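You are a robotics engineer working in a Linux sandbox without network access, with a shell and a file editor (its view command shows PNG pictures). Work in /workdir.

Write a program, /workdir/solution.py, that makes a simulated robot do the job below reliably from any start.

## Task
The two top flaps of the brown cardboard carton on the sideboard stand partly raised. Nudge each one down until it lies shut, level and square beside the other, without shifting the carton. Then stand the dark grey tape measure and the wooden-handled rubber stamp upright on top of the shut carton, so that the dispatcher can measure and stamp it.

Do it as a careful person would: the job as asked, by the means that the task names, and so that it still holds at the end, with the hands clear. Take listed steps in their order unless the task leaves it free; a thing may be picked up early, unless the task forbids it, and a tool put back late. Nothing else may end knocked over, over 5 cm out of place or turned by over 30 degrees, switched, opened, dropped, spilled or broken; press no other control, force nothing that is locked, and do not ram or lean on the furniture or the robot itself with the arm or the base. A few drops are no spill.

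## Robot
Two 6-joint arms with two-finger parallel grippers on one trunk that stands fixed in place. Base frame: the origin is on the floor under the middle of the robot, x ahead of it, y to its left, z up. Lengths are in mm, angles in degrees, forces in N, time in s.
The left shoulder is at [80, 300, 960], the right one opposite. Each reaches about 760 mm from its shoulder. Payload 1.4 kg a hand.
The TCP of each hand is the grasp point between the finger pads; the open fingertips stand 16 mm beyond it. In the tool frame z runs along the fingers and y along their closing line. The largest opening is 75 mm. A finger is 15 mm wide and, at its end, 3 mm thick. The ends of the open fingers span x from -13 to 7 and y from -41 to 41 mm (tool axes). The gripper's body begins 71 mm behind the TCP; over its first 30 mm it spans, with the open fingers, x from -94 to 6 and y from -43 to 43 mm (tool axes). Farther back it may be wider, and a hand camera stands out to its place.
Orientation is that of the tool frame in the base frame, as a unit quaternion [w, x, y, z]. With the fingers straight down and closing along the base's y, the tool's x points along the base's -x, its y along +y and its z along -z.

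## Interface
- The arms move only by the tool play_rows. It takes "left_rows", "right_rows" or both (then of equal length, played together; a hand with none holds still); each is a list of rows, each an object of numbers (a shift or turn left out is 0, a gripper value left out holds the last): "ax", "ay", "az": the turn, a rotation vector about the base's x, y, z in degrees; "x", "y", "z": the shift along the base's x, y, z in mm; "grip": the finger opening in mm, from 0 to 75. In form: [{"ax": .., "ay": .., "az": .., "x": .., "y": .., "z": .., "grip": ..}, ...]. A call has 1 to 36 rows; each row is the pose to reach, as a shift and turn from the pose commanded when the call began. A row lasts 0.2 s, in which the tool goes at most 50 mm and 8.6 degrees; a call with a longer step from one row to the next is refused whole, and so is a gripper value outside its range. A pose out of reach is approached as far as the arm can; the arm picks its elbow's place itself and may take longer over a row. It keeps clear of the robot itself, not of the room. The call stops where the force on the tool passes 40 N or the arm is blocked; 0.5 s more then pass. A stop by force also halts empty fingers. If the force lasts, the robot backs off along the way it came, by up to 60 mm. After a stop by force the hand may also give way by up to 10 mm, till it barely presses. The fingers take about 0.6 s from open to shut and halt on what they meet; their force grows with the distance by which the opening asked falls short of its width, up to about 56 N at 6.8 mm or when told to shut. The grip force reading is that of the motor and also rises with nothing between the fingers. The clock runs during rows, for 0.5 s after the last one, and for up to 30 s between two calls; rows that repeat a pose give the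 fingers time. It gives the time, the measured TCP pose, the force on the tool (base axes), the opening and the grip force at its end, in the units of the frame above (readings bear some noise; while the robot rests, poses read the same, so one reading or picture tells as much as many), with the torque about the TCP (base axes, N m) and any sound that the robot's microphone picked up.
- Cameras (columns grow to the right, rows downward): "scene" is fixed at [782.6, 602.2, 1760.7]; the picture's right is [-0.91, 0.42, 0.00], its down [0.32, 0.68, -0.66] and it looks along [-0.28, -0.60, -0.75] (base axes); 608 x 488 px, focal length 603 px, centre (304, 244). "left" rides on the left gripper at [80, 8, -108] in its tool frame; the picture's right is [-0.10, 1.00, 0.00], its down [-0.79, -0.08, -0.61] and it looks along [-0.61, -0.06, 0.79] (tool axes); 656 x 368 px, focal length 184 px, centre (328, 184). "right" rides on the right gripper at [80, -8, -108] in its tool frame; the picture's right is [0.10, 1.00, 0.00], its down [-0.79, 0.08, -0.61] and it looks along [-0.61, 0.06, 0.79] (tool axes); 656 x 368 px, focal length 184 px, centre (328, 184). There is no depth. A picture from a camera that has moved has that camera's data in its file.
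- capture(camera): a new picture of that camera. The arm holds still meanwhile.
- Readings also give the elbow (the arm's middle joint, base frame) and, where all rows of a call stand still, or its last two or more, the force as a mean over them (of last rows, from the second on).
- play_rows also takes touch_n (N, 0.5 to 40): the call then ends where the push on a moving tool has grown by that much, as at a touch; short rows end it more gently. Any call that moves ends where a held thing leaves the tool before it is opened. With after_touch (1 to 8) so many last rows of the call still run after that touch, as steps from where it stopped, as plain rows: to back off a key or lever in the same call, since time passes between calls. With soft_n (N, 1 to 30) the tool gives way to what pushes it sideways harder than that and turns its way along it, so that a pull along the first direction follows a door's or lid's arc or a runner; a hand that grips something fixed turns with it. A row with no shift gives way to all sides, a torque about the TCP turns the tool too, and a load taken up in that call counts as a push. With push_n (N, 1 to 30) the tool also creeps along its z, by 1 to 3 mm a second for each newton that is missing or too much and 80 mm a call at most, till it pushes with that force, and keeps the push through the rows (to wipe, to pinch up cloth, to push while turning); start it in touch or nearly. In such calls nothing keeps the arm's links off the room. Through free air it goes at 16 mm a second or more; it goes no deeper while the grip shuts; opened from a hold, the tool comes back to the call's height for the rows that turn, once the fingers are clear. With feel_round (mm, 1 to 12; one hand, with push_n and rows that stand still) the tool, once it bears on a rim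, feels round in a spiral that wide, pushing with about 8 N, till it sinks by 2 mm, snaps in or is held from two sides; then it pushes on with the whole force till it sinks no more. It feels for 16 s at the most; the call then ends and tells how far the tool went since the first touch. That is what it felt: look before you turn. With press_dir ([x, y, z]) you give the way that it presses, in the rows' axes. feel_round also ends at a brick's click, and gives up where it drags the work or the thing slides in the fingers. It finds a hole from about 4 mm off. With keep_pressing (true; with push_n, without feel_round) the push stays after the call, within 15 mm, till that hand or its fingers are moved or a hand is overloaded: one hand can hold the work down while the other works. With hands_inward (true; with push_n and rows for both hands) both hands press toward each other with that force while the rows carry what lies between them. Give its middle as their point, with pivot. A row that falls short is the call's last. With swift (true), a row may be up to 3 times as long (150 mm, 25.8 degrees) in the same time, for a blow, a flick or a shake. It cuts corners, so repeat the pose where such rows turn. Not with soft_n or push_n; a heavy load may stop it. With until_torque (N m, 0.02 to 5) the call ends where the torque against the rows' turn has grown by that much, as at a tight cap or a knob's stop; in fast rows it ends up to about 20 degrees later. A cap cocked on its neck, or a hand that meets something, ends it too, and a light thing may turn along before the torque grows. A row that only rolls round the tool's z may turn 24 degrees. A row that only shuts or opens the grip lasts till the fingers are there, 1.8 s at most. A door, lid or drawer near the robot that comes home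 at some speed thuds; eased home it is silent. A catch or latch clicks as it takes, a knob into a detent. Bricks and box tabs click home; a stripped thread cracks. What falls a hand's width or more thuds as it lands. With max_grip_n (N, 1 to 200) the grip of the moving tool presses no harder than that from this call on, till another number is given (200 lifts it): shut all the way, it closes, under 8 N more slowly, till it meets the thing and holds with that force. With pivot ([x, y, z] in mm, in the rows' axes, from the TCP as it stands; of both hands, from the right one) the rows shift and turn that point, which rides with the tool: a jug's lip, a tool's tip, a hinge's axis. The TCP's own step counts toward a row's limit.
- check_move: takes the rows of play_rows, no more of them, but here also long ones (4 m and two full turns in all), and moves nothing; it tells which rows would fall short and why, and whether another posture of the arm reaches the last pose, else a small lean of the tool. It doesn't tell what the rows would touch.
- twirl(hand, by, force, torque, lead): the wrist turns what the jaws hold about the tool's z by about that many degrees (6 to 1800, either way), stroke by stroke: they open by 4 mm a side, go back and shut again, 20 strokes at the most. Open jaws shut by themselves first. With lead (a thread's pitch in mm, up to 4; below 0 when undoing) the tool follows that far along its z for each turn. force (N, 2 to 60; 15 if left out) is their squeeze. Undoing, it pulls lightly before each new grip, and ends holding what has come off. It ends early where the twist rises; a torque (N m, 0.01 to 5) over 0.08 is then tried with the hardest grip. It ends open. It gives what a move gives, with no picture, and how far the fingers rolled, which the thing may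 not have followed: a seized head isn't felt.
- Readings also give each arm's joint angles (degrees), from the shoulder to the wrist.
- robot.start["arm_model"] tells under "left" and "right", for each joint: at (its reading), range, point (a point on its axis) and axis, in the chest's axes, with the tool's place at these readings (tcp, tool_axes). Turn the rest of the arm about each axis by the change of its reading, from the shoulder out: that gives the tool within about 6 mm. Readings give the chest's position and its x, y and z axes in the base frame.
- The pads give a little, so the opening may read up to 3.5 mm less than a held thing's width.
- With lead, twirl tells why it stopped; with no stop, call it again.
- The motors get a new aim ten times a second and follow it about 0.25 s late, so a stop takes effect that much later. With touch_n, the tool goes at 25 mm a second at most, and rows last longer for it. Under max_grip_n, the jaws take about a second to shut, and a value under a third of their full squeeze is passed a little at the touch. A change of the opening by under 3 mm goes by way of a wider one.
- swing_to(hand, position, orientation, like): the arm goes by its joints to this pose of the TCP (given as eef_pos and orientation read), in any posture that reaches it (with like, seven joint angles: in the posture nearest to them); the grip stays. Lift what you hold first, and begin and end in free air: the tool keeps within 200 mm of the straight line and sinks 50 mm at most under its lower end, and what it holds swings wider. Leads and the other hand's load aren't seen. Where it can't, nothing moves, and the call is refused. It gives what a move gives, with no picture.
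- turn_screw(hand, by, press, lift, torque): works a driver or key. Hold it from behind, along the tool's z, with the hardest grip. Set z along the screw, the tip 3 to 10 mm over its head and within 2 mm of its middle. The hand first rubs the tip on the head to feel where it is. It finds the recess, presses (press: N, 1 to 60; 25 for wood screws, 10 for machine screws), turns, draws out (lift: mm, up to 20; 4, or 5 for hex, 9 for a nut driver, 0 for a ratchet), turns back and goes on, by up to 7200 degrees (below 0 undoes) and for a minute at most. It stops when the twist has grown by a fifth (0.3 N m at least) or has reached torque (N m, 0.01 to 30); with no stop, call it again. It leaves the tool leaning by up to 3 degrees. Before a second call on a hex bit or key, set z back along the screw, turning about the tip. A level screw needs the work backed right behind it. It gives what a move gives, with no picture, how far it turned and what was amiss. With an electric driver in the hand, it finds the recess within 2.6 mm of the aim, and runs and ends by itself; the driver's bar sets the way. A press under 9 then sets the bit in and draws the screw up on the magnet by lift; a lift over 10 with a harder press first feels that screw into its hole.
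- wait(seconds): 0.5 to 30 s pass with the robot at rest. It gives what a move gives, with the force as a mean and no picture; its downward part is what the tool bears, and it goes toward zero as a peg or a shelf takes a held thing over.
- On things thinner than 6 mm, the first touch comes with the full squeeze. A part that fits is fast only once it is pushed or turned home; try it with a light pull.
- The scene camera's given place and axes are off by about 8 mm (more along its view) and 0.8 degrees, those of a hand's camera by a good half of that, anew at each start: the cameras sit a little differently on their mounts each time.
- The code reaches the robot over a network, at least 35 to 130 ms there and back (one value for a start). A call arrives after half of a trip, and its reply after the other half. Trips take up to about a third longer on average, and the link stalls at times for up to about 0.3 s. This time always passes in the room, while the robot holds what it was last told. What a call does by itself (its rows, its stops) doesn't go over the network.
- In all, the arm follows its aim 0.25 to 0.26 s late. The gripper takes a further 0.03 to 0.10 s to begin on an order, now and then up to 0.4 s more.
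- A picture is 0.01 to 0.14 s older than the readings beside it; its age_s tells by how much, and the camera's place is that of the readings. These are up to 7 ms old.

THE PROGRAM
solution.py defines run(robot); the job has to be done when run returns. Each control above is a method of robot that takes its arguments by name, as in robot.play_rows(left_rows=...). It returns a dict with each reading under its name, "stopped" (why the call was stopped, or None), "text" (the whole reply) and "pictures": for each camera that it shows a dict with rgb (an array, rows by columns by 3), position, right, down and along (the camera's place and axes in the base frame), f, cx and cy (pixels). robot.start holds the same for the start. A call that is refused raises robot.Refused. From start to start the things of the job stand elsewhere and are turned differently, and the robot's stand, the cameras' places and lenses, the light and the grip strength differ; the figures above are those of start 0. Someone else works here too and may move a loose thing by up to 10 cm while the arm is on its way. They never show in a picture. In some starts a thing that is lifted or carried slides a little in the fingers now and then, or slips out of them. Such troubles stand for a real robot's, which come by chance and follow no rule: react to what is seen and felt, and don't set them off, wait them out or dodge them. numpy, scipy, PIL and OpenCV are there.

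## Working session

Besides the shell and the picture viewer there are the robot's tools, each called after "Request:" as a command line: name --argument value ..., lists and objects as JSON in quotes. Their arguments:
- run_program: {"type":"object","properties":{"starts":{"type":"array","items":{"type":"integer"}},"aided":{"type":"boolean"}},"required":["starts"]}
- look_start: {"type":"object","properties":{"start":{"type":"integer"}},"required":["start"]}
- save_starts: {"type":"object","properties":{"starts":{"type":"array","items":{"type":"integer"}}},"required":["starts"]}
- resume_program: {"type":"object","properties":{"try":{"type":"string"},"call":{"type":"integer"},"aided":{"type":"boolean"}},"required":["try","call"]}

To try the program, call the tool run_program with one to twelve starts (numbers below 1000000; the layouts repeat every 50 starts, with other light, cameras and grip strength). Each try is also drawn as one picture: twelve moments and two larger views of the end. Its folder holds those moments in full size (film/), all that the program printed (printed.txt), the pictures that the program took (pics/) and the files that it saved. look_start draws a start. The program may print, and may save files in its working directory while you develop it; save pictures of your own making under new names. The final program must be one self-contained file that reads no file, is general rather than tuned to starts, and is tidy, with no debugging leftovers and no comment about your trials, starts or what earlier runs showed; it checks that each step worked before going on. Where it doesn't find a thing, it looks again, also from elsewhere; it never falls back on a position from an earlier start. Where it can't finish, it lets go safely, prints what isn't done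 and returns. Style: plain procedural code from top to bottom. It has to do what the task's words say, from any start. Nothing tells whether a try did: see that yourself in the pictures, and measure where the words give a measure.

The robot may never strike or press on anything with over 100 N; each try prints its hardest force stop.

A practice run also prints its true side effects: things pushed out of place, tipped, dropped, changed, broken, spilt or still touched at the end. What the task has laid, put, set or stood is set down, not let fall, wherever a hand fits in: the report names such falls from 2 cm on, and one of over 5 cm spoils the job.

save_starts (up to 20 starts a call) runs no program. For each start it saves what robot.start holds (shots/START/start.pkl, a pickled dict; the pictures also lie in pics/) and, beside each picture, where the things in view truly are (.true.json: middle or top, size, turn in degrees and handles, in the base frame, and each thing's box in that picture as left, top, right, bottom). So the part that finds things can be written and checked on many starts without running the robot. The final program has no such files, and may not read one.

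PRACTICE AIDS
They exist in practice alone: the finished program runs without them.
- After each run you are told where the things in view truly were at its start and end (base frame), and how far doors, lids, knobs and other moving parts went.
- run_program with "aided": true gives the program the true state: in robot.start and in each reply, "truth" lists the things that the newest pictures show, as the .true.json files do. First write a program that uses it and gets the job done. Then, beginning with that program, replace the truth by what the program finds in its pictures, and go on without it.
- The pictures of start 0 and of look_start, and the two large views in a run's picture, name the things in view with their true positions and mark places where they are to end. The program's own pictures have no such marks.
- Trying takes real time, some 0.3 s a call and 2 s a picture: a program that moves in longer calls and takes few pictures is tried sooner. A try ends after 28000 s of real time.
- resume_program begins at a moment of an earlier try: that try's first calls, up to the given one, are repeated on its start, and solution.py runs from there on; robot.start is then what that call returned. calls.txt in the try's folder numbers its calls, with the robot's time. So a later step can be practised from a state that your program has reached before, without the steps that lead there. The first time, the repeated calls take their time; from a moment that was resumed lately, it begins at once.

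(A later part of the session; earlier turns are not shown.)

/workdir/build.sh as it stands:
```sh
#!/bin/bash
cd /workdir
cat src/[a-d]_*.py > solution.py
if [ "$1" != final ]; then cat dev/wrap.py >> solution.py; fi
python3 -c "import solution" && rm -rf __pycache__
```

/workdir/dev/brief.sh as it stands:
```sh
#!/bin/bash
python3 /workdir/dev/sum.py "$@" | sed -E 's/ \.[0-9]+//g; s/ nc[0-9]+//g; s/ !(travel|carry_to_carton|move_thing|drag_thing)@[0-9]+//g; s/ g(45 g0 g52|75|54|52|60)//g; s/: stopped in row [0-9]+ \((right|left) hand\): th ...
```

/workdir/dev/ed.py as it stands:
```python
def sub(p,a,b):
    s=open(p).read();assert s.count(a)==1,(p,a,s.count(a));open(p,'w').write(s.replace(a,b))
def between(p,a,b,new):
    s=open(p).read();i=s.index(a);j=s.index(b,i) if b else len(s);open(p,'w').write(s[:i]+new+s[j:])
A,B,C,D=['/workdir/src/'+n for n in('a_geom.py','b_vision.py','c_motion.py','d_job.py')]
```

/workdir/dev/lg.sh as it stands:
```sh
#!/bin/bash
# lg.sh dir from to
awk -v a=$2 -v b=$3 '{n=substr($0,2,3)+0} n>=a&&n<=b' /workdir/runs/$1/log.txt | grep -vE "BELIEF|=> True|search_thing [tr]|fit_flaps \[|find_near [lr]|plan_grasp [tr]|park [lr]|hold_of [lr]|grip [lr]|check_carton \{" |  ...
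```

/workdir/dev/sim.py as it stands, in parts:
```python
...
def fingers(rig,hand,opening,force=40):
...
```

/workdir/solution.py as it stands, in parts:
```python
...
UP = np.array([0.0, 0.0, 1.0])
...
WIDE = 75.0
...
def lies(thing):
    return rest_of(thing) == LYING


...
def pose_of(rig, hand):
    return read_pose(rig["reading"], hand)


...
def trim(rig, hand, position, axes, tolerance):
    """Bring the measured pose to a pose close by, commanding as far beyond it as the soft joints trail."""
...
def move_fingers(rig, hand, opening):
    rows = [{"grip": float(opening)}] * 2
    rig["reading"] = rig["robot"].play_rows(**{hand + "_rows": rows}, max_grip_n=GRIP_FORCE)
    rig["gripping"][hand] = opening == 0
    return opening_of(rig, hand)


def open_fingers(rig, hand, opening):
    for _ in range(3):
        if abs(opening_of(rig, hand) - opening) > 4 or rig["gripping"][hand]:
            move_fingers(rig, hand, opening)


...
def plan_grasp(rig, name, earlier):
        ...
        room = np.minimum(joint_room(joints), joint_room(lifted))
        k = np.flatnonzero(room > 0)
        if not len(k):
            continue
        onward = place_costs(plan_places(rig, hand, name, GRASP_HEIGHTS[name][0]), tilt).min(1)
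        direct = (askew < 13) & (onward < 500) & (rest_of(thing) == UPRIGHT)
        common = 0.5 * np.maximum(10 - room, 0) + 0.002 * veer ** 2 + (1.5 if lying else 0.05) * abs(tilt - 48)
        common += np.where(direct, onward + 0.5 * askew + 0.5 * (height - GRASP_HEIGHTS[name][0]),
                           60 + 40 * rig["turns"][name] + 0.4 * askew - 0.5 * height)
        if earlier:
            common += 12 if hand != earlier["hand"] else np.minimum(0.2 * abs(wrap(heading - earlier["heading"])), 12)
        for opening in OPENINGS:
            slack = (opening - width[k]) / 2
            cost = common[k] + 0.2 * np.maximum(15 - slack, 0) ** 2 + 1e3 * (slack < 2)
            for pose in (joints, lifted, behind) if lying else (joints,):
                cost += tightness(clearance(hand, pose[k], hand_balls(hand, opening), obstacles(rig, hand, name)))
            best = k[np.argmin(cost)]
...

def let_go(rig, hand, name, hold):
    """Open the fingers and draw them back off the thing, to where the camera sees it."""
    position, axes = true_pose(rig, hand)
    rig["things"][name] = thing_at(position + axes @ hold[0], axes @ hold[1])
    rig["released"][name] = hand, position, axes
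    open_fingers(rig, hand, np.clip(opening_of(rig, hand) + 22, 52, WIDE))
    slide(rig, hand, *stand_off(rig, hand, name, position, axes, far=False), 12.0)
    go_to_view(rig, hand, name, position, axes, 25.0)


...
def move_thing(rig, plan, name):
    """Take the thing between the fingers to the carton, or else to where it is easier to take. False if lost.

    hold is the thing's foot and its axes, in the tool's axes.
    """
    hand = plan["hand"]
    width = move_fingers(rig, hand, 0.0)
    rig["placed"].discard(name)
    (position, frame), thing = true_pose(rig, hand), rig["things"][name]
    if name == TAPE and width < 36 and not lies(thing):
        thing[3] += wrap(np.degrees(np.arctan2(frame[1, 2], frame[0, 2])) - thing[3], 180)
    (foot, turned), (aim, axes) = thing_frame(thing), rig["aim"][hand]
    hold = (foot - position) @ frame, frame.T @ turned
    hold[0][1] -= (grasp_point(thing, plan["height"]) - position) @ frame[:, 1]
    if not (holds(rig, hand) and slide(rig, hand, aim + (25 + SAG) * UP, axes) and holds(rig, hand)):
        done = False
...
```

Request:
run_program --starts '[4015,4100,4101,4102,4103,4104,4105,4106,4107,4108,4109,4110]'

```text
start 4015: the program ran to its end; ended at 153 s after 86 calls; force stops 0; side effects: none; picture: runs/025_start4015/film.png
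truly, at the start (base frame, mm): untaped carton front flap middle [564.0, 17.0, 1076.0], turned to 34.8 degrees (shut 0.0, open 170.0); untaped carton back flap middle [632.0, 115.0, 1076.0], turned to 34.9 degrees (shut 0.0, open 170.0); tape measure middle [722.0, -259.0, 953.0], turned -167.0 degrees; untaped carton middle [598.0, 66.0, 983.0], turned -35.0 degrees; rubber stamp middle [517.0, 305.0, 959.0], turned -46.0 degrees; pin box middle [569.0, 147.0, 954.0], turned -35.0 degrees; bolt box middle [668.0, 79.0, 954.0], turned -35.0 degrees; right case latch middle [587.0, 627.0, 934.0], turned to 100.0 degrees (shut 0.0, open 100.0); fourth sideboard door middle [471.0, 330.0, 477.0], turned to 0.0 degrees (shut 0.0, open 100.0)
truly, at the end (base frame, mm): untaped carton front flap middle [569.0, 25.0, 1048.0], turned to -0.0 degrees (shut 0.0, open 170.0); untaped carton back flap middle [627.0, 107.0, 1048.0], turned to -0.0 degrees (shut 0.0, open 170.0); tape measure middle [565.0, 35.0, 1083.0], turned -147.0 degrees; untaped carton middle [598.0, 66.0, 983.0], turned -35.0 degrees; rubber stamp middle [570.0, 146.0, 1089.0], turned -64.0 degrees
truly, parts that move: untaped carton front flap turns from 0 (shut) to 170 (open) degrees: 34.8 at the start, -0 to 34.8 on the way, -0 at the end; untaped carton back flap turns from 0 (shut) to 170 (open) degrees: 34.9 at the start, -0 to 34.9 on the way, -0 at the end; right case latch turns from 0 (shut) to 100 (open) degrees: 100 at the start, 100 to 100 on the way, 100 at the end; fourth sideboard door turns from 0 (shut) to 100 (open) degrees: 0 at the start, 0 to 0 on the way, 0 at the end
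clock 152 calls 86

start 4100: the program ran to its end; ended at 148 s after 90 calls; force stops 0; side effects: none; picture: runs/025_start4100/film.png
truly, at the start (base frame, mm): untaped carton front flap middle [537.0, 101.0, 1076.0], turned to 34.8 degrees (shut 0.0, open 170.0); untaped carton back flap middle [653.0, 77.0, 1076.0], turned to 34.9 degrees (shut 0.0, open 170.0); tape measure middle [502.0, -208.0, 953.0], turned 104.0 degrees; untaped carton middle [595.0, 89.0, 983.0], turned -101.0 degrees; rubber stamp middle [528.0, 357.0, 959.0], turned 177.0 degrees; right case latch middle [437.0, 577.0, 934.0], turned to 100.0 degrees (shut 0.0, open 100.0); hex socket middle [620.0, 560.0, 936.0], turned -90.0 degrees; bolt box middle [634.0, 30.0, 954.0], turned -101.0 degrees
truly, at the end (base frame, mm): untaped carton front flap middle [546.0, 99.0, 1048.0], turned to -0.0 degrees (shut 0.0, open 170.0); untaped carton back flap middle [645.0, 79.0, 1048.0], turned to -0.0 degrees (shut 0.0, open 170.0); tape measure middle [642.0, 156.0, 1083.0], turned 164.0 degrees; untaped carton middle [595.0, 89.0, 983.0], turned -101.0 degrees; rubber stamp middle [560.0, 46.0, 1089.0], turned 143.0 degrees; right case latch middle [437.0, 577.0, 934.0], turned to 100.0 degrees (shut 0.0, open 100.0); hex socket middle [620.0, 560.0, 936.0], turned -90.0 degrees
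truly, parts that move: untaped carton front flap turns from 0 (shut) to 170 (open) degrees: 34.8 at the start, -0 to 34.8 on the way, -0 at the end; untaped carton back flap turns from 0 (shut) to 170 (open) degrees: 34.9 at the start, -0 to 34.9 on the way, -0 at the end; right case latch turns from 0 (shut) to 100 (open) degrees: 100 at the start, 100 to 100 on the way, 100 at the end; left case latch turns from 0 (shut) to 100 (open) degrees: 100 at the start, 100 to 100 on the way, 100 at the end; tool case lid turns from 180 (shut) to 0 (open) degrees: -0 at the start, -0 to -0 on the way, -0 at the end
clock 147 calls 90

start 4101: the program ran to its end; ended at 192 s after 117 calls; force stops 0; side effects: none; picture: runs/025_start4101/film.png
truly, at the start (base frame, mm): untaped carton front flap middle [566.0, -67.0, 1076.0], turned to 34.8 degrees (shut 0.0, open 170.0); untaped carton back flap middle [484.0, 19.0, 1076.0], turned to 34.9 degrees (shut 0.0, open 170.0); tape measure middle [510.0, -281.0, 953.0], turned -73.0 degrees; untaped carton middle [525.0, -24.0, 983.0], turned 43.0 degrees; rubber stamp middle [694.0, 261.0, 959.0], turned 100.0 degrees; pin box middle [440.0, -36.0, 954.0], turned 43.0 degrees; bolt box middle [527.0, 47.0, 954.0], turned 43.0 degrees; right case latch middle [537.0, 577.0, 934.0], turned to 100.0 degrees (shut 0.0, open 100.0); fourth sideboard door middle [421.0, 280.0, 477.0], turned to 0.0 degrees (shut 0.0, open 100.0)
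truly, at the end (base frame, mm): untaped carton front flap middle [560.0, -61.0, 1048.0], turned to -0.0 degrees (shut 0.0, open 170.0); untaped carton back flap middle [490.0, 13.0, 1048.0], turned to -0.0 degrees (shut 0.0, open 170.0); tape measure middle [534.0, -58.0, 1083.0], turned 27.0 degrees; untaped carton middle [525.0, -24.0, 983.0], turned 43.0 degrees; rubber stamp middle [562.0, 51.0, 1089.0], turned 75.0 degrees; pin box middle [440.0, -36.0, 954.0], turned 43.0 degrees
truly, parts that move: untaped carton front flap turns from 0 (shut) to 170 (open) degrees: 34.8 at the start, -0 to 34.8 on the way, -0 at the end; untaped carton back flap turns from 0 (shut) to 170 (open) degrees: 34.9 at the start, -0 to 34.9 on the way, -0 at the end; right case latch turns from 0 (shut) to 100 (open) degrees: 100 at the start, 100 to 100 on the way, 100 at the end; fourth sideboard door turns from 0 (shut) to 100 (open) degrees: 0 at the start, 0 to 0 on the way, 0 at the end
clock 191 calls 117

start 4102: the program ran to its end; ended at 283 s after 162 calls; force stops 0; side effects: none; picture: runs/025_start4102/film.png
truly, at the start (base frame, mm): untaped carton front flap middle [586.0, 36.0, 1076.0], turned to 34.8 degrees (shut 0.0, open 170.0); untaped carton back flap middle [468.0, 22.0, 1076.0], turned to 34.9 degrees (shut 0.0, open 170.0); tape measure middle [681.0, -323.0, 953.0], turned 91.0 degrees; untaped carton middle [527.0, 29.0, 983.0], turned 96.0 degrees; rubber stamp middle [497.0, 333.0, 959.0], turned 84.0 degrees; bolt box middle [472.0, 73.0, 954.0], turned 96.0 degrees; right case latch middle [537.0, 577.0, 934.0], turned to 100.0 degrees (shut 0.0, open 100.0); fourth sideboard door middle [421.0, 280.0, 477.0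], turned to 0.0 degrees (shut 0.0, open 100.0)
truly, at the end (base frame, mm): untaped carton front flap middle [577.0, 35.0, 1048.0], turned to -0.0 degrees (shut 0.0, open 170.0); untaped carton back flap middle [477.0, 23.0, 1048.0], turned to -0.0 degrees (shut 0.0, open 170.0); tape measure middle [559.0, -37.0, 1083.0], turned -154.0 degrees; untaped carton middle [527.0, 29.0, 983.0], turned 96.0 degrees; rubber stamp middle [491.0, 52.0, 1089.0], turned 50.0 degrees
truly, parts that move: untaped carton front flap turns from 0 (shut) to 170 (open) degrees: 34.8 at the start, -0 to 34.8 on the way, -0 at the end; untaped carton back flap turns from 0 (shut) to 170 (open) degrees: 34.9 at the start, -0 to 34.9 on the way, -0 at the end; right case latch turns from 0 (shut) to 100 (open) degrees: 100 at the start, 100 to 100 on the way, 100 at the end; fourth sideboard door turns from 0 (shut) to 100 (open) degrees: 0 at the start, 0 to 0 on the way, 0 at the end; left case latch turns from 0 (shut) to 100 (open) degrees: 100 at the start, 100 to 100 on the way, 100 at the end
clock 282 calls 162

start 4103: the program ran to its end; ended at 186 s after 116 calls; force stops 0; side effects: none; picture: runs/025_start4103/film.png
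truly, at the start (base frame, mm): untaped carton front flap middle [528.0, 2.0, 1076.0], turned to 34.8 degrees (shut 0.0, open 170.0); untaped carton back flap middle [424.0, -54.0, 1076.0], turned to 34.9 degrees (shut 0.0, open 170.0); tape measure middle [685.0, -146.0, 953.0], turned 168.0 degrees; untaped carton middle [476.0, -26.0, 983.0], turned 118.0 degrees; rubber stamp middle [445.0, 265.0, 959.0], turned 146.0 degrees; bolt box middle [408.0, -6.0, 954.0], turned 118.0 degrees; right case latch middle [487.0, 627.0, 934.0], turned to 100.0 degrees (shut 0.0, open 100.0); pin box middle [465.0, -111.0, 954.0], turned 118.0 degrees
truly, at the end (base frame, mm): untaped carton front flap middle [520.0, -2.0, 1048.0], turned to -0.0 degrees (shut 0.0, open 170.0); untaped carton back flap middle [432.0, -50.0, 1048.0], turned to -0.0 degrees (shut 0.0, open 170.0); tape measure middle [536.0, -77.0, 1083.0], turned -157.0 degrees; untaped carton middle [476.0, -26.0, 983.0], turned 119.0 degrees; rubber stamp middle [439.0, -8.0, 1089.0], turned 111.0 degrees; right case latch middle [487.0, 627.0, 934.0], turned to 100.0 degrees (shut 0.0, open 100.0)
truly, parts that move: untaped carton front flap turns from 0 (shut) to 170 (open) degrees: 34.8 at the start, -0 to 34.8 on the way, -0 at the end; untaped carton back flap turns from 0 (shut) to 170 (open) degrees: 34.9 at the start, -0 to 34.9 on the way, -0 at the end; right case latch turns from 0 (shut) to 100 (open) degrees: 100 at the start, 100 to 100 on the way, 100 at the end
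clock 185 calls 116

start 4104: the program ran to its end; ended at 140 s after 81 calls; force stops 0; side effects: none; picture: runs/025_start4104/film.png
truly, at the start (base frame, mm): untaped carton front flap middle [752.0, 41.0, 1076.0], turned to 34.8 degrees (shut 0.0, open 170.0); untaped carton back flap middle [634.0, 43.0, 1076.0], turned to 34.9 degrees (shut 0.0, open 170.0); tape measure middle [449.0, -148.0, 953.0], turned 136.0 degrees; untaped carton middle [693.0, 42.0, 983.0], turned 89.0 degrees; rubber stamp middle [582.0, 214.0, 959.0], turned 0.0 degrees; right case latch middle [487.0, 627.0, 934.0], turned to 100.0 degrees (shut 0.0, open 100.0); bolt box middle [644.0, 93.0, 954.0], turned 89.0 degrees
truly, at the end (base frame, mm): untaped carton front flap middle [744.0, 41.0, 1048.0], turned to -0.0 degrees (shut 0.0, open 170.0); untaped carton back flap middle [643.0, 43.0, 1048.0], turned to -0.0 degrees (shut 0.0, open 170.0); tape measure middle [652.0, 111.0, 1083.0], turned 161.0 degrees; untaped carton middle [693.0, 42.0, 983.0], turned 89.0 degrees; rubber stamp middle [640.0, 4.0, 1089.0], turned 4.0 degrees; right case latch middle [487.0, 627.0, 934.0], turned to 100.0 degrees (shut 0.0, open 100.0)
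truly, parts that move: untaped carton front flap turns from 0 (shut) to 170 (open) degrees: 34.8 at the start, -0 to 34.8 on the way, -0 at the end; untaped carton back flap turns from 0 (shut) to 170 (open) degrees: 34.9 at the start, -0 to 34.9 on the way, -0 at the end; right case latch turns from 0 (shut) to 100 (open) degrees: 100 at the start, 100 to 100 on the way, 100 at the end
clock 139 calls 81

start 4105: the program ran to its end; ended at 148 s after 84 calls; force stops 0; side effects: none; picture: runs/025_start4105/film.png
truly, at the start (base frame, mm): untaped carton front flap middle [579.0, -39.0, 1076.0], turned to 34.8 degrees (shut 0.0, open 170.0); untaped carton back flap middle [507.0, 55.0, 1076.0], turned to 34.9 degrees (shut 0.0, open 170.0); tape measure middle [583.0, -315.0, 953.0], turned 39.0 degrees; untaped carton middle [543.0, 8.0, 983.0], turned 37.0 degrees; rubber stamp middle [536.0, 246.0, 959.0], turned 157.0 degrees; pin box middle [457.0, 6.0, 954.0], turned 37.0 degrees; bolt box middle [553.0, 78.0, 954.0], turned 37.0 degrees; right case latch middle [537.0, 577.0, 934.0], turned to 100.0 degrees (shut 0.0, open 100.0); fourth sideboard door middle [421.0, 280.0, 477.0], turned to 0.0 degrees (shut 0.0, open 100.0)
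truly, at the end (base frame, mm): untaped carton front flap middle [573.0, -32.0, 1048.0], turned to -0.0 degrees (shut 0.0, open 170.0); untaped carton back flap middle [513.0, 48.0, 1048.0], turned to -0.0 degrees (shut 0.0, open 170.0); tape measure middle [546.0, -31.0, 1083.0], turned 28.0 degrees; untaped carton middle [543.0, 8.0, 983.0], turned 37.0 degrees; rubber stamp middle [578.0, 73.0, 1089.0], turned 136.0 degrees; right case latch middle [537.0, 577.0, 934.0], turned to 100.0 degrees (shut 0.0, open 100.0)
truly, parts that move: untaped carton front flap turns from 0 (shut) to 170 (open) degrees: 34.8 at the start, -0 to 34.8 on the way, -0 at the end; untaped carton back flap turns from 0 (shut) to 170 (open) degrees: 34.9 at the start, -0 to 34.9 on the way, -0 at the end; right case latch turns from 0 (shut) to 100 (open) degrees: 100 at the start, 100 to 100 on the way, 100 at the end; fourth sideboard door turns from 0 (shut) to 100 (open) degrees: 0 at the start, 0 to 0 on the way, 0 at the end
clock 147 calls 84

start 4106: the program ran to its end; ended at 155 s after 88 calls; force stops 0; side effects: none; picture: runs/025_start4106/film.png
truly, at the start (base frame, mm): untaped carton front flap middle [611.0, 35.0, 1076.0], turned to 34.8 degrees (shut 0.0, open 170.0); untaped carton back flap middle [493.0, 17.0, 1076.0], turned to 34.9 degrees (shut 0.0, open 170.0); tape measure middle [441.0, -226.0, 953.0], turned -146.0 degrees; untaped carton middle [552.0, 26.0, 983.0], turned 98.0 degrees; rubber stamp middle [698.0, 302.0, 959.0], turned -168.0 degrees; bolt box middle [495.0, 68.0, 954.0], turned 98.0 degrees; right case latch middle [487.0, 627.0, 934.0], turned to 100.0 degrees (shut 0.0, open 100.0)
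truly, at the end (base frame, mm): untaped carton front flap middle [602.0, 33.0, 1048.0], turned to -0.0 degrees (shut 0.0, open 170.0); untaped carton back flap middle [502.0, 19.0, 1048.0], turned to -0.0 degrees (shut 0.0, open 170.0); tape measure middle [573.0, -41.0, 1083.0], turned -154.0 degrees; untaped carton middle [552.0, 26.0, 983.0], turned 98.0 degrees; rubber stamp middle [569.0, 78.0, 1089.0], turned 170.0 degrees
truly, parts that move: untaped carton front flap turns from 0 (shut) to 170 (open) degrees: 34.8 at the start, -0 to 34.8 on the way, -0 at the end; untaped carton back flap turns from 0 (shut) to 170 (open) degrees: 34.9 at the start, -0 to 34.9 on the way, -0 at the end; right case latch turns from 0 (shut) to 100 (open) degrees: 100 at the start, 100 to 100 on the way, 100 at the end; tool case lid turns from 180 (shut) to 0 (open) degrees: -0 at the start, -0 to -0 on the way, -0 at the end
clock 154 calls 88

start 4107: the program ran to its end; ended at 189 s after 110 calls; force stops 0; side effects: none; picture: runs/025_start4107/film.png
truly, at the start (base frame, mm): untaped carton front flap middle [752.0, 54.0, 1076.0], turned to 34.8 degrees (shut 0.0, open 170.0); untaped carton back flap middle [636.0, 26.0, 1076.0], turned to 34.9 degrees (shut 0.0, open 170.0); tape measure middle [636.0, -192.0, 953.0], turned -75.0 degrees; untaped carton middle [694.0, 40.0, 983.0], turned 104.0 degrees; rubber stamp middle [493.0, 255.0, 959.0], turned 149.0 degrees; right case latch middle [537.0, 577.0, 934.0], turned to 100.0 degrees (shut 0.0, open 100.0); bolt box middle [633.0, 76.0, 954.0], turned 104.0 degrees; fourth sideboard door middle [421.0, 280.0, 477.0], turned to 0.0 degrees (shut 0.0, open 100.0); pin box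 middle [662.0, -40.0, 954.0], turned 104.0 degrees
truly, at the end (base frame, mm): untaped carton front flap middle [743.0, 52.0, 1048.0], turned to -0.0 degrees (shut 0.0, open 170.0); untaped carton back flap middle [645.0, 28.0, 1048.0], turned to -0.0 degrees (shut 0.0, open 170.0); tape measure middle [645.0, -56.0, 1083.0], turned 21.0 degrees; untaped carton middle [694.0, 40.0, 983.0], turned 104.0 degrees; rubber stamp middle [643.0, 96.0, 1089.0], turned 132.0 degrees; right case latch middle [537.0, 577.0, 934.0], turned to 100.0 degrees (shut 0.0, open 100.0)
truly, parts that move: untaped carton front flap turns from 0 (shut) to 170 (open) degrees: 34.8 at the start, -0 to 34.8 on the way, -0 at the end; untaped carton back flap turns from 0 (shut) to 170 (open) degrees: 34.9 at the start, -0 to 34.9 on the way, -0 at the end; right case latch turns from 0 (shut) to 100 (open) degrees: 100 at the start, 100 to 100 on the way, 100 at the end; fourth sideboard door turns from 0 (shut) to 100 (open) degrees: 0 at the start, 0 to 0 on the way, 0 at the end
clock 188 calls 110

start 4108: the program ran to its end; ended at 149 s after 86 calls; force stops 0; side effects: none; picture: runs/025_start4108/film.png
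truly, at the start (base frame, mm): untaped carton front flap middle [533.0, 104.0, 1076.0], turned to 34.8 degrees (shut 0.0, open 170.0); untaped carton back flap middle [499.0, -10.0, 1076.0], turned to 34.9 degrees (shut 0.0, open 170.0); tape measure middle [569.0, -339.0, 953.0], turned -1.0 degrees; untaped carton middle [516.0, 47.0, 983.0], turned 163.0 degrees; rubber stamp middle [505.0, 230.0, 959.0], turned 146.0 degrees; right case latch middle [487.0, 527.0, 934.0], turned to 100.0 degrees (shut 0.0, open 100.0); bolt box middle [454.0, 14.0, 954.0], turned 163.0 degrees; pin box middle [568.0, -21.0, 954.0], turned 163.0 degrees
truly, at the end (base frame, mm): untaped carton front flap middle [531.0, 95.0, 1048.0], turned to -0.0 degrees (shut 0.0, open 170.0); untaped carton back flap middle [501.0, -1.0, 1048.0], turned to -0.0 degrees (shut 0.0, open 170.0); tape measure middle [518.0, 18.0, 1083.0], turned 34.0 degrees; untaped carton middle [516.0, 47.0, 983.0], turned 163.0 degrees; rubber stamp middle [461.0, 96.0, 1089.0], turned 145.0 degrees
truly, parts that move: untaped carton front flap turns from 0 (shut) to 170 (open) degrees: 34.8 at the start, -0 to 34.8 on the way, -0 at the end; untaped carton back flap turns from 0 (shut) to 170 (open) degrees: 34.9 at the start, -0 to 34.9 on the way, -0 at the end; right case latch turns from 0 (shut) to 100 (open) degrees: 100 at the start, 100 to 100 on the way, 100 at the end
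clock 148 calls 86

start 4109: the program ran to its end; ended at 142 s after 84 calls; force stops 0; side effects: none; picture: runs/025_start4109/film.png
truly, at the start (base frame, mm): untaped carton front flap middle [507.0, 60.0, 1076.0], turned to 34.8 degrees (shut 0.0, open 170.0); untaped carton back flap middle [555.0, -48.0, 1076.0], turned to 34.9 degrees (shut 0.0, open 170.0); tape measure middle [494.0, -230.0, 953.0], turned -37.0 degrees; untaped carton middle [531.0, 6.0, 983.0], turned -156.0 degrees; rubber stamp middle [649.0, 248.0, 959.0], turned -126.0 degrees; right case latch middle [487.0, 627.0, 934.0], turned to 100.0 degrees (shut 0.0, open 100.0); pin box middle [615.0, -12.0, 954.0], turned -156.0 degrees
truly, at the end (base frame, mm): untaped carton front flap middle [511.0, 52.0, 1048.0], turned to -0.0 degrees (shut 0.0, open 170.0); untaped carton back flap middle [551.0, -40.0, 1048.0], turned to -0.0 degrees (shut 0.0, open 170.0); tape measure middle [529.0, -25.0, 1083.0], turned 30.0 degrees; untaped carton middle [531.0, 6.0, 983.0], turned -156.0 degrees; rubber stamp middle [590.0, 63.0, 1089.0], turned -146.0 degrees
truly, parts that move: untaped carton front flap turns from 0 (shut) to 170 (open) degrees: 34.8 at the start, -0 to 34.8 on the way, -0 at the end; untaped carton back flap turns from 0 (shut) to 170 (open) degrees: 34.9 at the start, -0 to 34.9 on the way, -0 at the end; right case latch turns from 0 (shut) to 100 (open) degrees: 100 at the start, 100 to 100 on the way, 100 at the end
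clock 141 calls 84

start 4110: the program ran to its end; ended at 141 s after 83 calls; force stops 0; side effects: none; picture: runs/025_start4110/film.png
truly, at the start (base frame, mm): untaped carton front flap middle [638.0, -64.0, 1076.0], turned to 34.8 degrees (shut 0.0, open 170.0); untaped carton back flap middle [626.0, 54.0, 1076.0], turned to 34.9 degrees (shut 0.0, open 170.0); tape measure middle [486.0, -319.0, 953.0], turned -54.0 degrees; untaped carton middle [632.0, -5.0, 983.0], turned 6.0 degrees; rubber stamp middle [517.0, 325.0, 959.0], turned 98.0 degrees; right case latch middle [437.0, 527.0, 934.0], turned to 100.0 degrees (shut 0.0, open 100.0); pin box middle [557.0, 38.0, 954.0], turned 6.0 degrees; tool case middle [560.0, 615.0, 937.0], turned -90.0 degrees; left case latch middle [437.0, 703.0, 934.0], turned to 100.0 degrees (shut 0.0, open 100.0)
truly, at the end (base frame, mm): untaped carton front flap middle [637.0, -55.0, 1048.0], turned to -0.0 degrees (shut 0.0, open 170.0); untaped carton back flap middle [627.0, 45.0, 1048.0], turned to -0.0 degrees (shut 0.0, open 170.0); tape measure middle [587.0, -52.0, 1083.0], turned 24.0 degrees; untaped carton middle [632.0, -5.0, 983.0], turned 6.0 degrees; rubber stamp middle [564.0, 33.0, 1089.0], turned 68.0 degrees; hex socket middle [650.0, 540.0, 936.0], turned -90.0 degrees
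truly, parts that move: untaped carton front flap turns from 0 (shut) to 170 (open) degrees: 34.8 at the start, -0 to 34.8 on the way, -0 at the end; untaped carton back flap turns from 0 (shut) to 170 (open) degrees: 34.9 at the start, -0 to 34.9 on the way, -0 at the end; right case latch turns from 0 (shut) to 100 (open) degrees: 100 at the start, 100 to 100 on the way, 100 at the end; left case latch turns from 0 (shut) to 100 (open) degrees: 100 at the start, 100 to 100 on the way, 100 at the end; tool case lid turns from 180 (shut) to 0 (open) degrees: -0 at the start, -0 to -0 on the way, -0 at the end
clock 140 calls 83
```

```bash
cd /workdir && dev/brief.sh runs/025* | cut -c1-200; dev/lg.sh 025_start4107 55 80 | grep -v "^.. look\|capture" | cut -c1-170 | tail -42
```

```text
025_start4015 F F *28 A:r/75/T g32 A:l/75/T g29
025_start4100 F *11 F *25 A:l/75/T g32 A:l/75/T g29
025_start4101 F *14 F *29 A:r/75/F g32 A:r/75/T g32 A:l/75/T g30
025_start4102 F F *30 A:r/75/F g64 STOP@48slip STOP@49slip g0 ANEW@52 A:r/75/F g64 STOP@69slip g0 ANEW@73 A:r/75/F g32 A:r/75/T g32 A:l/75/T g30
025_start4103 F *11 F *24 A:r/75/F g33 A:r/75/T g32 A:l/75/T g28
025_start4104 F *10 F *22 A:l/75/T g32 A:l/75/T g30
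025_start4105 F *14 F *27 A:r/75/T g32 A:l/75/T g28
025_start4106 F *12 F A:r/75/T g32 A:l/75/T g29
025_start4107 F *13 F A:r/75/F g67 A:r/75/T g32 A:l/75/T g29
025_start4108 F *12 F *25 A:r/75/T g32 A:l/60/T g29
025_start4109 F *12 F A:r/75/T g32 A:l/75/T g29
025_start4110 F *11 F *23 A:r/75/T g32 A:l/75/T g29
62 trim right [ 583.4 -201.6 1023. ] A(h-27 t61 r0) 5.00
63 error ([ 6.2 0.8 -10.5], R[ 0.5 1.1 -0.5])
63 search_thing => ([ 613.4 -217.2 919.7 151.2 0. -0. ], [ 0. -0. 0.], 0.78, 39.78)
63 plan_grasp => {cost=40.33 hand=right heading=-28.78 height=53.00 position=[ 613.4 -217.2 972.7] opening=75.00 direct=True}
64 . r 5 -> [ 605. -217.5 990.9] A(h-28 t61 r0) F [-1.2 1.8 1.1] o 75.0 
64 trim right [ 607.2 -218. 986.2] A(h-28 t61 r0) 5.00
65 . r 2 -> [ 606.8 -217.4 990.7] A(h-28 t62 r1) F [-0.4 -0.3 1.9] o 75.0 
66 error ([ 5.8 1.8 -9.9], R[ 0.8 1.1 -0.7])
66 search_thing => ([ 614.6 -221.2 917.9 140.5 0. -0. ], [ 0. -0. -0.], 0.72, 30.12)
66 trim right [ 608.8 -223. 980.8] A(h-28 t61 r-0) 3.50
67 . r 2 -> [ 608.9 -222.3 981.7] A(h-28 t62 r0) F [0.3 0. 1.8] o 75.0 
67 approach => {cost=40.33 hand=right heading=-28.78 height=53.00 position=[ 613.4 -217.2 972.7] opening=75.00 direct=True}
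67 move_thing {cost=40.33 hand=right heading=-28.78 height=53.00 position=[ 613.4 -217.2 972.7] opening=75.00 direct=True} tape measure
67 move_fingers right 0.00
68 . r 2 -> [ 609.5 -222. 978.8] A(h-28 t61 r0) F [0. 0.1 1.5] o 31.8 
68 move_fingers => 31.80
69 . r 5 -> [ 601.8 -223.8 997.9] A(h-29 t58 r-3) F [-6. -1.4 -4.6] o 31.8 
69 carry_to_carton {cost=40.33 hand=right heading=-28.78 height=53.00 position=[ 613.4 -217.2 972.7] opening=75.00 direct=True} tape measure ([44.2 -0.4 25.3], A(h180 t60
69 travel right [22.8 43.1 32.3 30.9 90.2 -0.9] 28.00 (tape measure, arr(30, 3))
70 . r 13 -> [ 647.8 -53.1 1139.2] A(h23 t69 r-1) F [-10.3 -4.2 -9. ] o 31.8 
71 error ([ 8.5 -2.3 -16.4], R[ 0.4 3.3 -0.5])
71 set_down right [ 656.6 -50.4 1099.9] A(h23 t72 r0)
72 . r 3 -> [ 649.4 -52.6 1120. ] A(h23 t69 r-1) F [9.9 4. 2.7] o 31.8 
72 lower_to_rest right A(h23 t75 r-1) 1086.31 3.00
73 . r 4 -> [ 649.7 -52.9 1120.2] A(h23 t70 r-1) F [7.7 4.4 3.7] o 31.8 
74 . r 4 -> [ 649.6 -53. 1120.5] A(h22 t71 r-1) F [7.6 3.3 2.7] o 31.8 
75 . r 4 -> [ 650.6 -52.7 1120.6] A(h22 t72 r-1) F [7.7 3. 3.4] o 31.8 
76 . r 2 -> [ 648.5 -53.8 1119.8] A(h22 t71 r-1) F [-8.1 -3.9 -7.6] o 31.8 
76 let_go right tape measure ([44.2 -0.4 25.3], A(h180 t60 r-0))
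76 move_fingers right 53.80
77 . r 2 -> [ 652.2 -51.8 1128.6] A(h23 t73 r-1) F [3. 0.9 0. ] o 54.0 
77 move_fingers => 54.00
78 . r 4 -> [ 631.7 -61.2 1151.1] A(h23 t70 r-1) F [-1.4 -0.3 -3. ] o 54.0 
78 travel right [22.9 20.1 61.8 27. 89.5 -1.1] 25.00
79 . r 4 -> [ 577.4 -84.7 1174.7] A(h23 t70 r-1) F [3. 2.1 1.8] o 54.0 
79 let_go => None
80 error ([ 1.9 -3.4 -16.1], R[ 0.5 3. -0.3])
80 search_thing => ([ 650.7 -59.5 1048.5 19.4 -0. -0. ], [-0. 0. -0.], 0.79, 34.89)
80 stand_on_carton rubber stamp
80 approach rubber stamp
80 plan_grasp => {cost=7.49 hand=left heading=-5.80 height=59.00 position=[498.1 255.5 978.6] opening=75.00 direct=True}
80 travel right [ -0. -12. 80. 75. 90. 0.]
```

```bash
cd /workdir && dev/lg.sh 025_start4102 43 52 | grep -v "^.. look\|capture" | cut -c1-190 ; echo ...; dev/lg.sh 025_start4102 65 70 | grep -v "^.. look\|capture" | cut -c1-190; dev/brief.sh runs/01[2-5]* runs/02[45]* | grep -o "A:./../. g[0-9]*\( STOP@[0-9]*slip\)\?" | sed 's/A:.\/..\/. g//; s/@[0-9]*//' | awk '{w=($1>55)?"wide":($1>38)?"mid":"narrow"; n[w]++; if($2)s[w]++} END{for(w in n)print w,n[w],s[w]+0}'
```

```text
43 . r 4 -> [ 677.4 -322.8 992.6] A(h4 t49 r-1) F [-7.7 1. -1.5] o 75.0 
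43 trim right [ 678.9 -325.3 986.4] A(h4 t49 r-1) 5.00
44 . r 2 -> [ 679.4 -325.7 992.3] A(h4 t50 r-1) F [1.4 1.3 2.4] o 75.0 
45 . r 2 -> [ 679.2 -325.9 983.7] A(h4 t49 r-1) F [-7. 1.5 -1.5] o 75.0 
46 error ([-0.1 0.7 -7.4], R[ 1. 1.6 -2.6])
46 search_thing => ([ 678. -327.4 923.8 91. 0. 0. ], [ 0. -0. 0.], 0.80, 40.29)
46 trim right [ 678.1 -328.1 984.2] A(h3 t50 r-1) 3.50
46 approach => {cost=85.41 hand=right heading=1.79 height=53.00 position=[ 678.7 -323.8 974.2] opening=75.00 direct=False}
46 move_thing {cost=85.41 hand=right heading=1.79 height=53.00 position=[ 678.7 -323.8 974.2] opening=75.00 direct=False} tape measure
46 move_fingers right 0.00
47 . r 2 -> [ 679.3 -327. 984. ] A(h5 t50 r-1) F [-2.4 0.4 0.4] o 64.5 
47 move_fingers => 64.50
48 . r 5 -> [ 679.3 -325. 1017.4] A(h5 t49 r-1) F [6.8 0. 2.8] o 23.9 STOP stopped in row 5 (right hand): the held thing left the tool; the commanded pose is now the meas
48 move_fingers right 0.00
49 . r 2 -> [ 680.6 -326.2 1009.7] A(h5 t49 r-1) F [-5.7 -0.2 -2.6] o 0.0 STOP stopped in row 1 (right hand): the held thing left the tool; the commanded pose is now the 
49 move_fingers => 0.00
49 let_go right tape measure ([40.1 -0.3 34.3], A(h180 t48 r-92))
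49 move_fingers right 52.00
50 . r 2 -> [ 680.2 -326.3 1009.9] A(h5 t49 r-1) F [ 5.5 -0.6 1.7] o 52.4 
50 move_fingers => 52.40
51 . r 5 -> [ 661.4 -327.8 1042.5] A(h4 t49 r-1) F [-2.1 0.6 -1.6] o 52.4 
51 travel right [-4.9 29.3 57.7 44.5 97.2 -7.1] 25.00
52 . r 4 -> [ 602.9 -332.1 1060.9] A(h5 t48 r-1) F [ 9.9 -1.1 5. ] o 52.4 
52 let_go => None
52 move_thing => False
52 find_anew tape measure
52 travel left [ 9.1 -16.7 87.1 78. 79.7 16.2]
...
65 error ([-0.4 1.2 -9.1], R[ 1. 1.4 -4. ])
65 search_thing => ([ 674.8 -326.8 921.2 89.4 -0. 0. ], [0. 0. 0.], 0.86, 50.63)
65 plan_grasp => {cost=85.04 hand=right heading=-2.50 height=53.00 position=[ 674.8 -326.8 974.2] opening=75.00 direct=False}
66 . r 4 -> [ 674. -330.1 985.4] A(h0 t49 r-1) F [ 1.4 -0.3 1.5] o 75.0 
66 trim right [ 675.2 -328.1 986.3] A(h1 t49 r-1) 5.00
67 error ([-0.2 0.6 -7.3], R[ 1. 1.4 -2.8])
67 search_thing => ([ 675.4 -327.9 923.8 90.5 0. 0. ], [ 0. -0. 0.], 0.81, 41.69)
67 trim right [ 675.5 -328.5 984.1] A(h-1 t49 r-1) 3.50
67 approach => {cost=85.04 hand=right heading=-2.50 height=53.00 position=[ 674.8 -326.8 974.2] opening=75.00 direct=False}
67 move_thing {cost=85.04 hand=right heading=-2.50 height=53.00 position=[ 674.8 -326.8 974.2] opening=75.00 direct=False} tape measure
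67 move_fingers right 0.00
68 . r 2 -> [ 676.8 -329.8 986.2] A(h1 t50 r-1) F [-5.6 0.5 -0.3] o 63.5 
68 move_fingers => 63.50
69 . r 5 -> [ 679. -329.7 1039.6] A(h0 t51 r-1) F [ 1.5 0. -0.1] o 23.2 STOP stopped in row 5 (right hand): the held thing left the tool; the commanded pose is now the me
69 move_fingers right 0.00
70 . r 2 -> [ 679.5 -330.2 1036.1] A(h0 t51 r-1) F [-0.4 0.3 0.9] o 0.0 
70 move_fingers => 0.00
70 let_go right tape measure ([41.9 -0.3 35.8], A(h180 t48 r-88))
70 move_fingers right 52.00
narrow 192 5
wide 19 5
```

```bash
cd /workdir && cat > dev/wide.py <<'EOF'
import re,glob,sys
for f in sorted(glob.glob('runs/0*/log.txt')):
    if f<'runs/'+sys.argv[1]: continue
    L=open(f).read().splitlines()
    for i,l in enumerate(L):
        m=re.search(r'move_thing \{.*height=([\d.]+).*tape measure',l)
        if not m: continue
        j=next((k for k in range(i,len(L)) if 'let_go' in L[k]),len(L))
        seg='\n'.join(L[i:j]); w=re.search(r'move_fingers => ([\d.]+)',seg)
        if not w or float(w.group(1))<38: continue
        os_=[float(x) for x in re.findall(r' o ([\d.]+) g',seg)]
        zs=[float(x) for x in re.findall(r'-> \[.*?([\d.]+) ?\] A',seg)]
        t=re.search(r' t(\d+) r',seg).group(1)
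        print(f[5:-8],'h',m.group(1)[:2],'t',t,'put_upright' if 'put_upright' in seg else '', 'o',os_[:3],os_[-1],'lift %.0f'%(zs[1]-zs[0] if len(zs)>1 else 0),'SLIP' if 'left the tool' in seg else '')
EOF
python3 dev/wide.py 005; dev/lg.sh 025_start4102 71 100 | grep "plan_grasp =>\|move_fingers =>\|find_in =>" | cut -c1-150
```

```text
011_start345607 h 53 t 51  o [64.8, 64.8, 64.8] 64.8 lift 20 
013_start2202 h 53 t 52  o [64.4, 64.4, 64.4] 64.4 lift 21 
013_start2457 h 53 t 51  o [66.0, 66.0, 26.1] 0.0 lift 20 SLIP
015_start3102 h 53 t 53  o [65.8, 65.8, 65.8] 65.8 lift 22 
015_start3102 h 53 t 56  o [69.8, 69.1, 69.1] 69.1 lift 39 
015_start3103 h 31 t 49 put_upright o [66.6, 66.6, 66.6] 66.6 lift 28 
015_start3103 h 31 t 49 put_upright o [66.6, 66.3, 66.0] 66.0 lift 24 
015_start3114 h 31 t 46 put_upright o [66.6, 66.6, 66.6] 66.6 lift 25 
015_start3114 h 31 t 47 put_upright o [71.6, 71.6, 71.6] 71.6 lift 17 
015_start3114 h 31 t 51 put_upright o [71.7, 71.7, 71.7] 71.7 lift 43 
015_start3114 h 31 t 51 put_upright o [72.8, 72.8, 72.8] 72.8 lift 39 
015_start3114 h 31 t 46 put_upright o [66.5, 66.5, 32.0] 32.0 lift 23 SLIP
015_start3114 h 31 t 46 put_upright o [66.5, 66.5, 66.5] 66.5 lift 24 
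015_start3114 h 31 t 46 put_upright o [71.6, 71.6, 35.4] 35.4 lift 18 SLIP
015_start3114 h 31 t 45 put_upright o [71.7, 71.2, 71.2] 71.2 lift 24 
016_start3106 h 31 t 48 put_upright o [66.6, 66.6, 66.6] 66.6 lift 17 
016_start3106 h 31 t 48 put_upright o [71.8, 71.8, 71.8] 71.8 lift 20 
017_start3207 h 53 t 45  o [62.0, 62.0, 61.6] 0.0 lift 24 SLIP
017_start3219 h 31 t 49 put_upright o [67.6, 67.6, 66.8] 66.8 lift 17 
017_start3219 h 31 t 50 put_upright o [71.2, 71.2, 71.2] 71.2 lift 21 
017_start3219 h 31 t 49 put_upright o [67.2, 67.2, 67.2] 67.2 lift 17 
017_start3219 h 31 t 48 put_upright o [71.4, 71.4, 71.4] 71.4 lift 20 
017_start3223 h 31 t 49 put_upright o [71.9, 71.9, 71.9] 71.9 lift 20 
017_start3225 h 31 t 57 put_upright o [73.3, 73.3, 73.3] 73.3 lift 15 
017_start3228 h 31 t 50 put_upright o [66.5, 66.5, 66.5] 66.5 lift 22 
017_start3228 h 31 t 50  o [72.2, 0.0] 0.0 lift 35 SLIP
017_start3228 h 31 t 49 put_upright o [71.4, 71.4, 71.4] 71.4 lift 17 
017_start3228 h 31 t 45 put_upright o [71.7, 71.4, 0.0] 0.0 lift 42 SLIP
017_start3231 h 31 t 46 put_upright o [66.7, 66.7, 66.7] 66.7 lift 28 
017_start3231 h 31 t 46 put_upright o [71.4, 71.4, 71.4] 71.4 lift 18 
017_start3231 h 31 t 46 put_upright o [66.5, 66.5, 66.5] 66.5 lift 18 
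017_start3231 h 31 t 48 put_upright o [72.0, 72.0, 72.0] 72.0 lift 19 
021_start3204 h 31 t 49 put_upright o [66.7, 66.7, 66.7] 66.7 lift 17 
021_start3204 h 31 t 50 put_upright o [72.6, 72.6, 72.6] 72.6 lift 18 
022_start3232 h 31 t 48 put_upright o [67.1, 67.1, 67.1] 67.1 lift 19 
022_start3232 h 31 t 48 put_upright o [72.0, 72.0, 72.0] 72.0 lift 16 
024_start4015 h 31 t 50 put_upright o [66.6, 66.6, 66.6] 66.6 lift 21 
024_start4015 h 31 t 51 put_upright o [71.7, 71.7, 71.7] 71.7 lift 18 
025_start4102 h 53 t 50  o [64.5, 23.9, 0.0] 0.0 lift 33 SLIP
025_start4102 h 53 t 50  o [63.5, 23.2, 0.0] 0.0 lift 53 SLIP
025_start4107 h 53 t 51  o [67.2, 67.2, 67.0] 67.2 lift 23 
71 move_fingers => 52.10
79 plan_grasp => {cost=80.00 hand=right heading=37.53 height=53.00 position=[ 677.7 -326.7 967.6] opening=75.00 direct=False}
83 plan_grasp => {cost=83.92 hand=right heading=-50.55 height=53.00 position=[ 663.4 -326.8 970.9] opening=75.00 direct=False}
86 plan_grasp => {cost=78.07 hand=right heading=-49.91 height=53.00 position=[ 662.1 -320.1 966.8] opening=75.00 direct=False}
87 move_fingers => 75.00
89 plan_grasp => {cost=76.53 hand=right heading=-50.38 height=53.00 position=[ 663.4 -325.1 969.8] opening=75.00 direct=False}
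94 move_fingers => 32.20
```

```bash
cd /workdir && python3 - <<'EOF'
import sys; sys.path.insert(0,'dev')
from ed import *
sub(D,'''def let_go(rig, hand, name, hold):''','''def take_hold(rig, hand, name):
    """Shut the fingers. If they meet the tape measure's sloping shoulders, that centres it for a lower grip."""
    width = move_fingers(rig, hand, 0.0)
    if 50 < width < 69 and not lies(rig["things"][name]):
        position, axes = pose_of(rig, hand)
        open_fingers(rig, hand, WIDE)
        trim(rig, hand, position - 12 * UP, axes, 3.5)
        width = move_fingers(rig, hand, 0.0)
    return width


def let_go(rig, hand, name, hold):''')
sub(D,'''    width = move_fingers(rig, hand, 0.0)
    rig["placed"].discard(name)''','''    width = take_hold(rig, hand, name)
    rig["placed"].discard(name)''')
EOF
./build.sh && sed -i 's/+ 0.4 \* askew - 0.5 \* height/+ (0.4 if rig["turns"][name] else -0.3) * askew - 0.5 * height/' solution.py && grep -n "else -0.3" solution.py
```

```text
1079:                           60 + 40 * rig["turns"][name] + (0.4 if rig["turns"][name] else -0.3) * askew - 0.5 * height)
```

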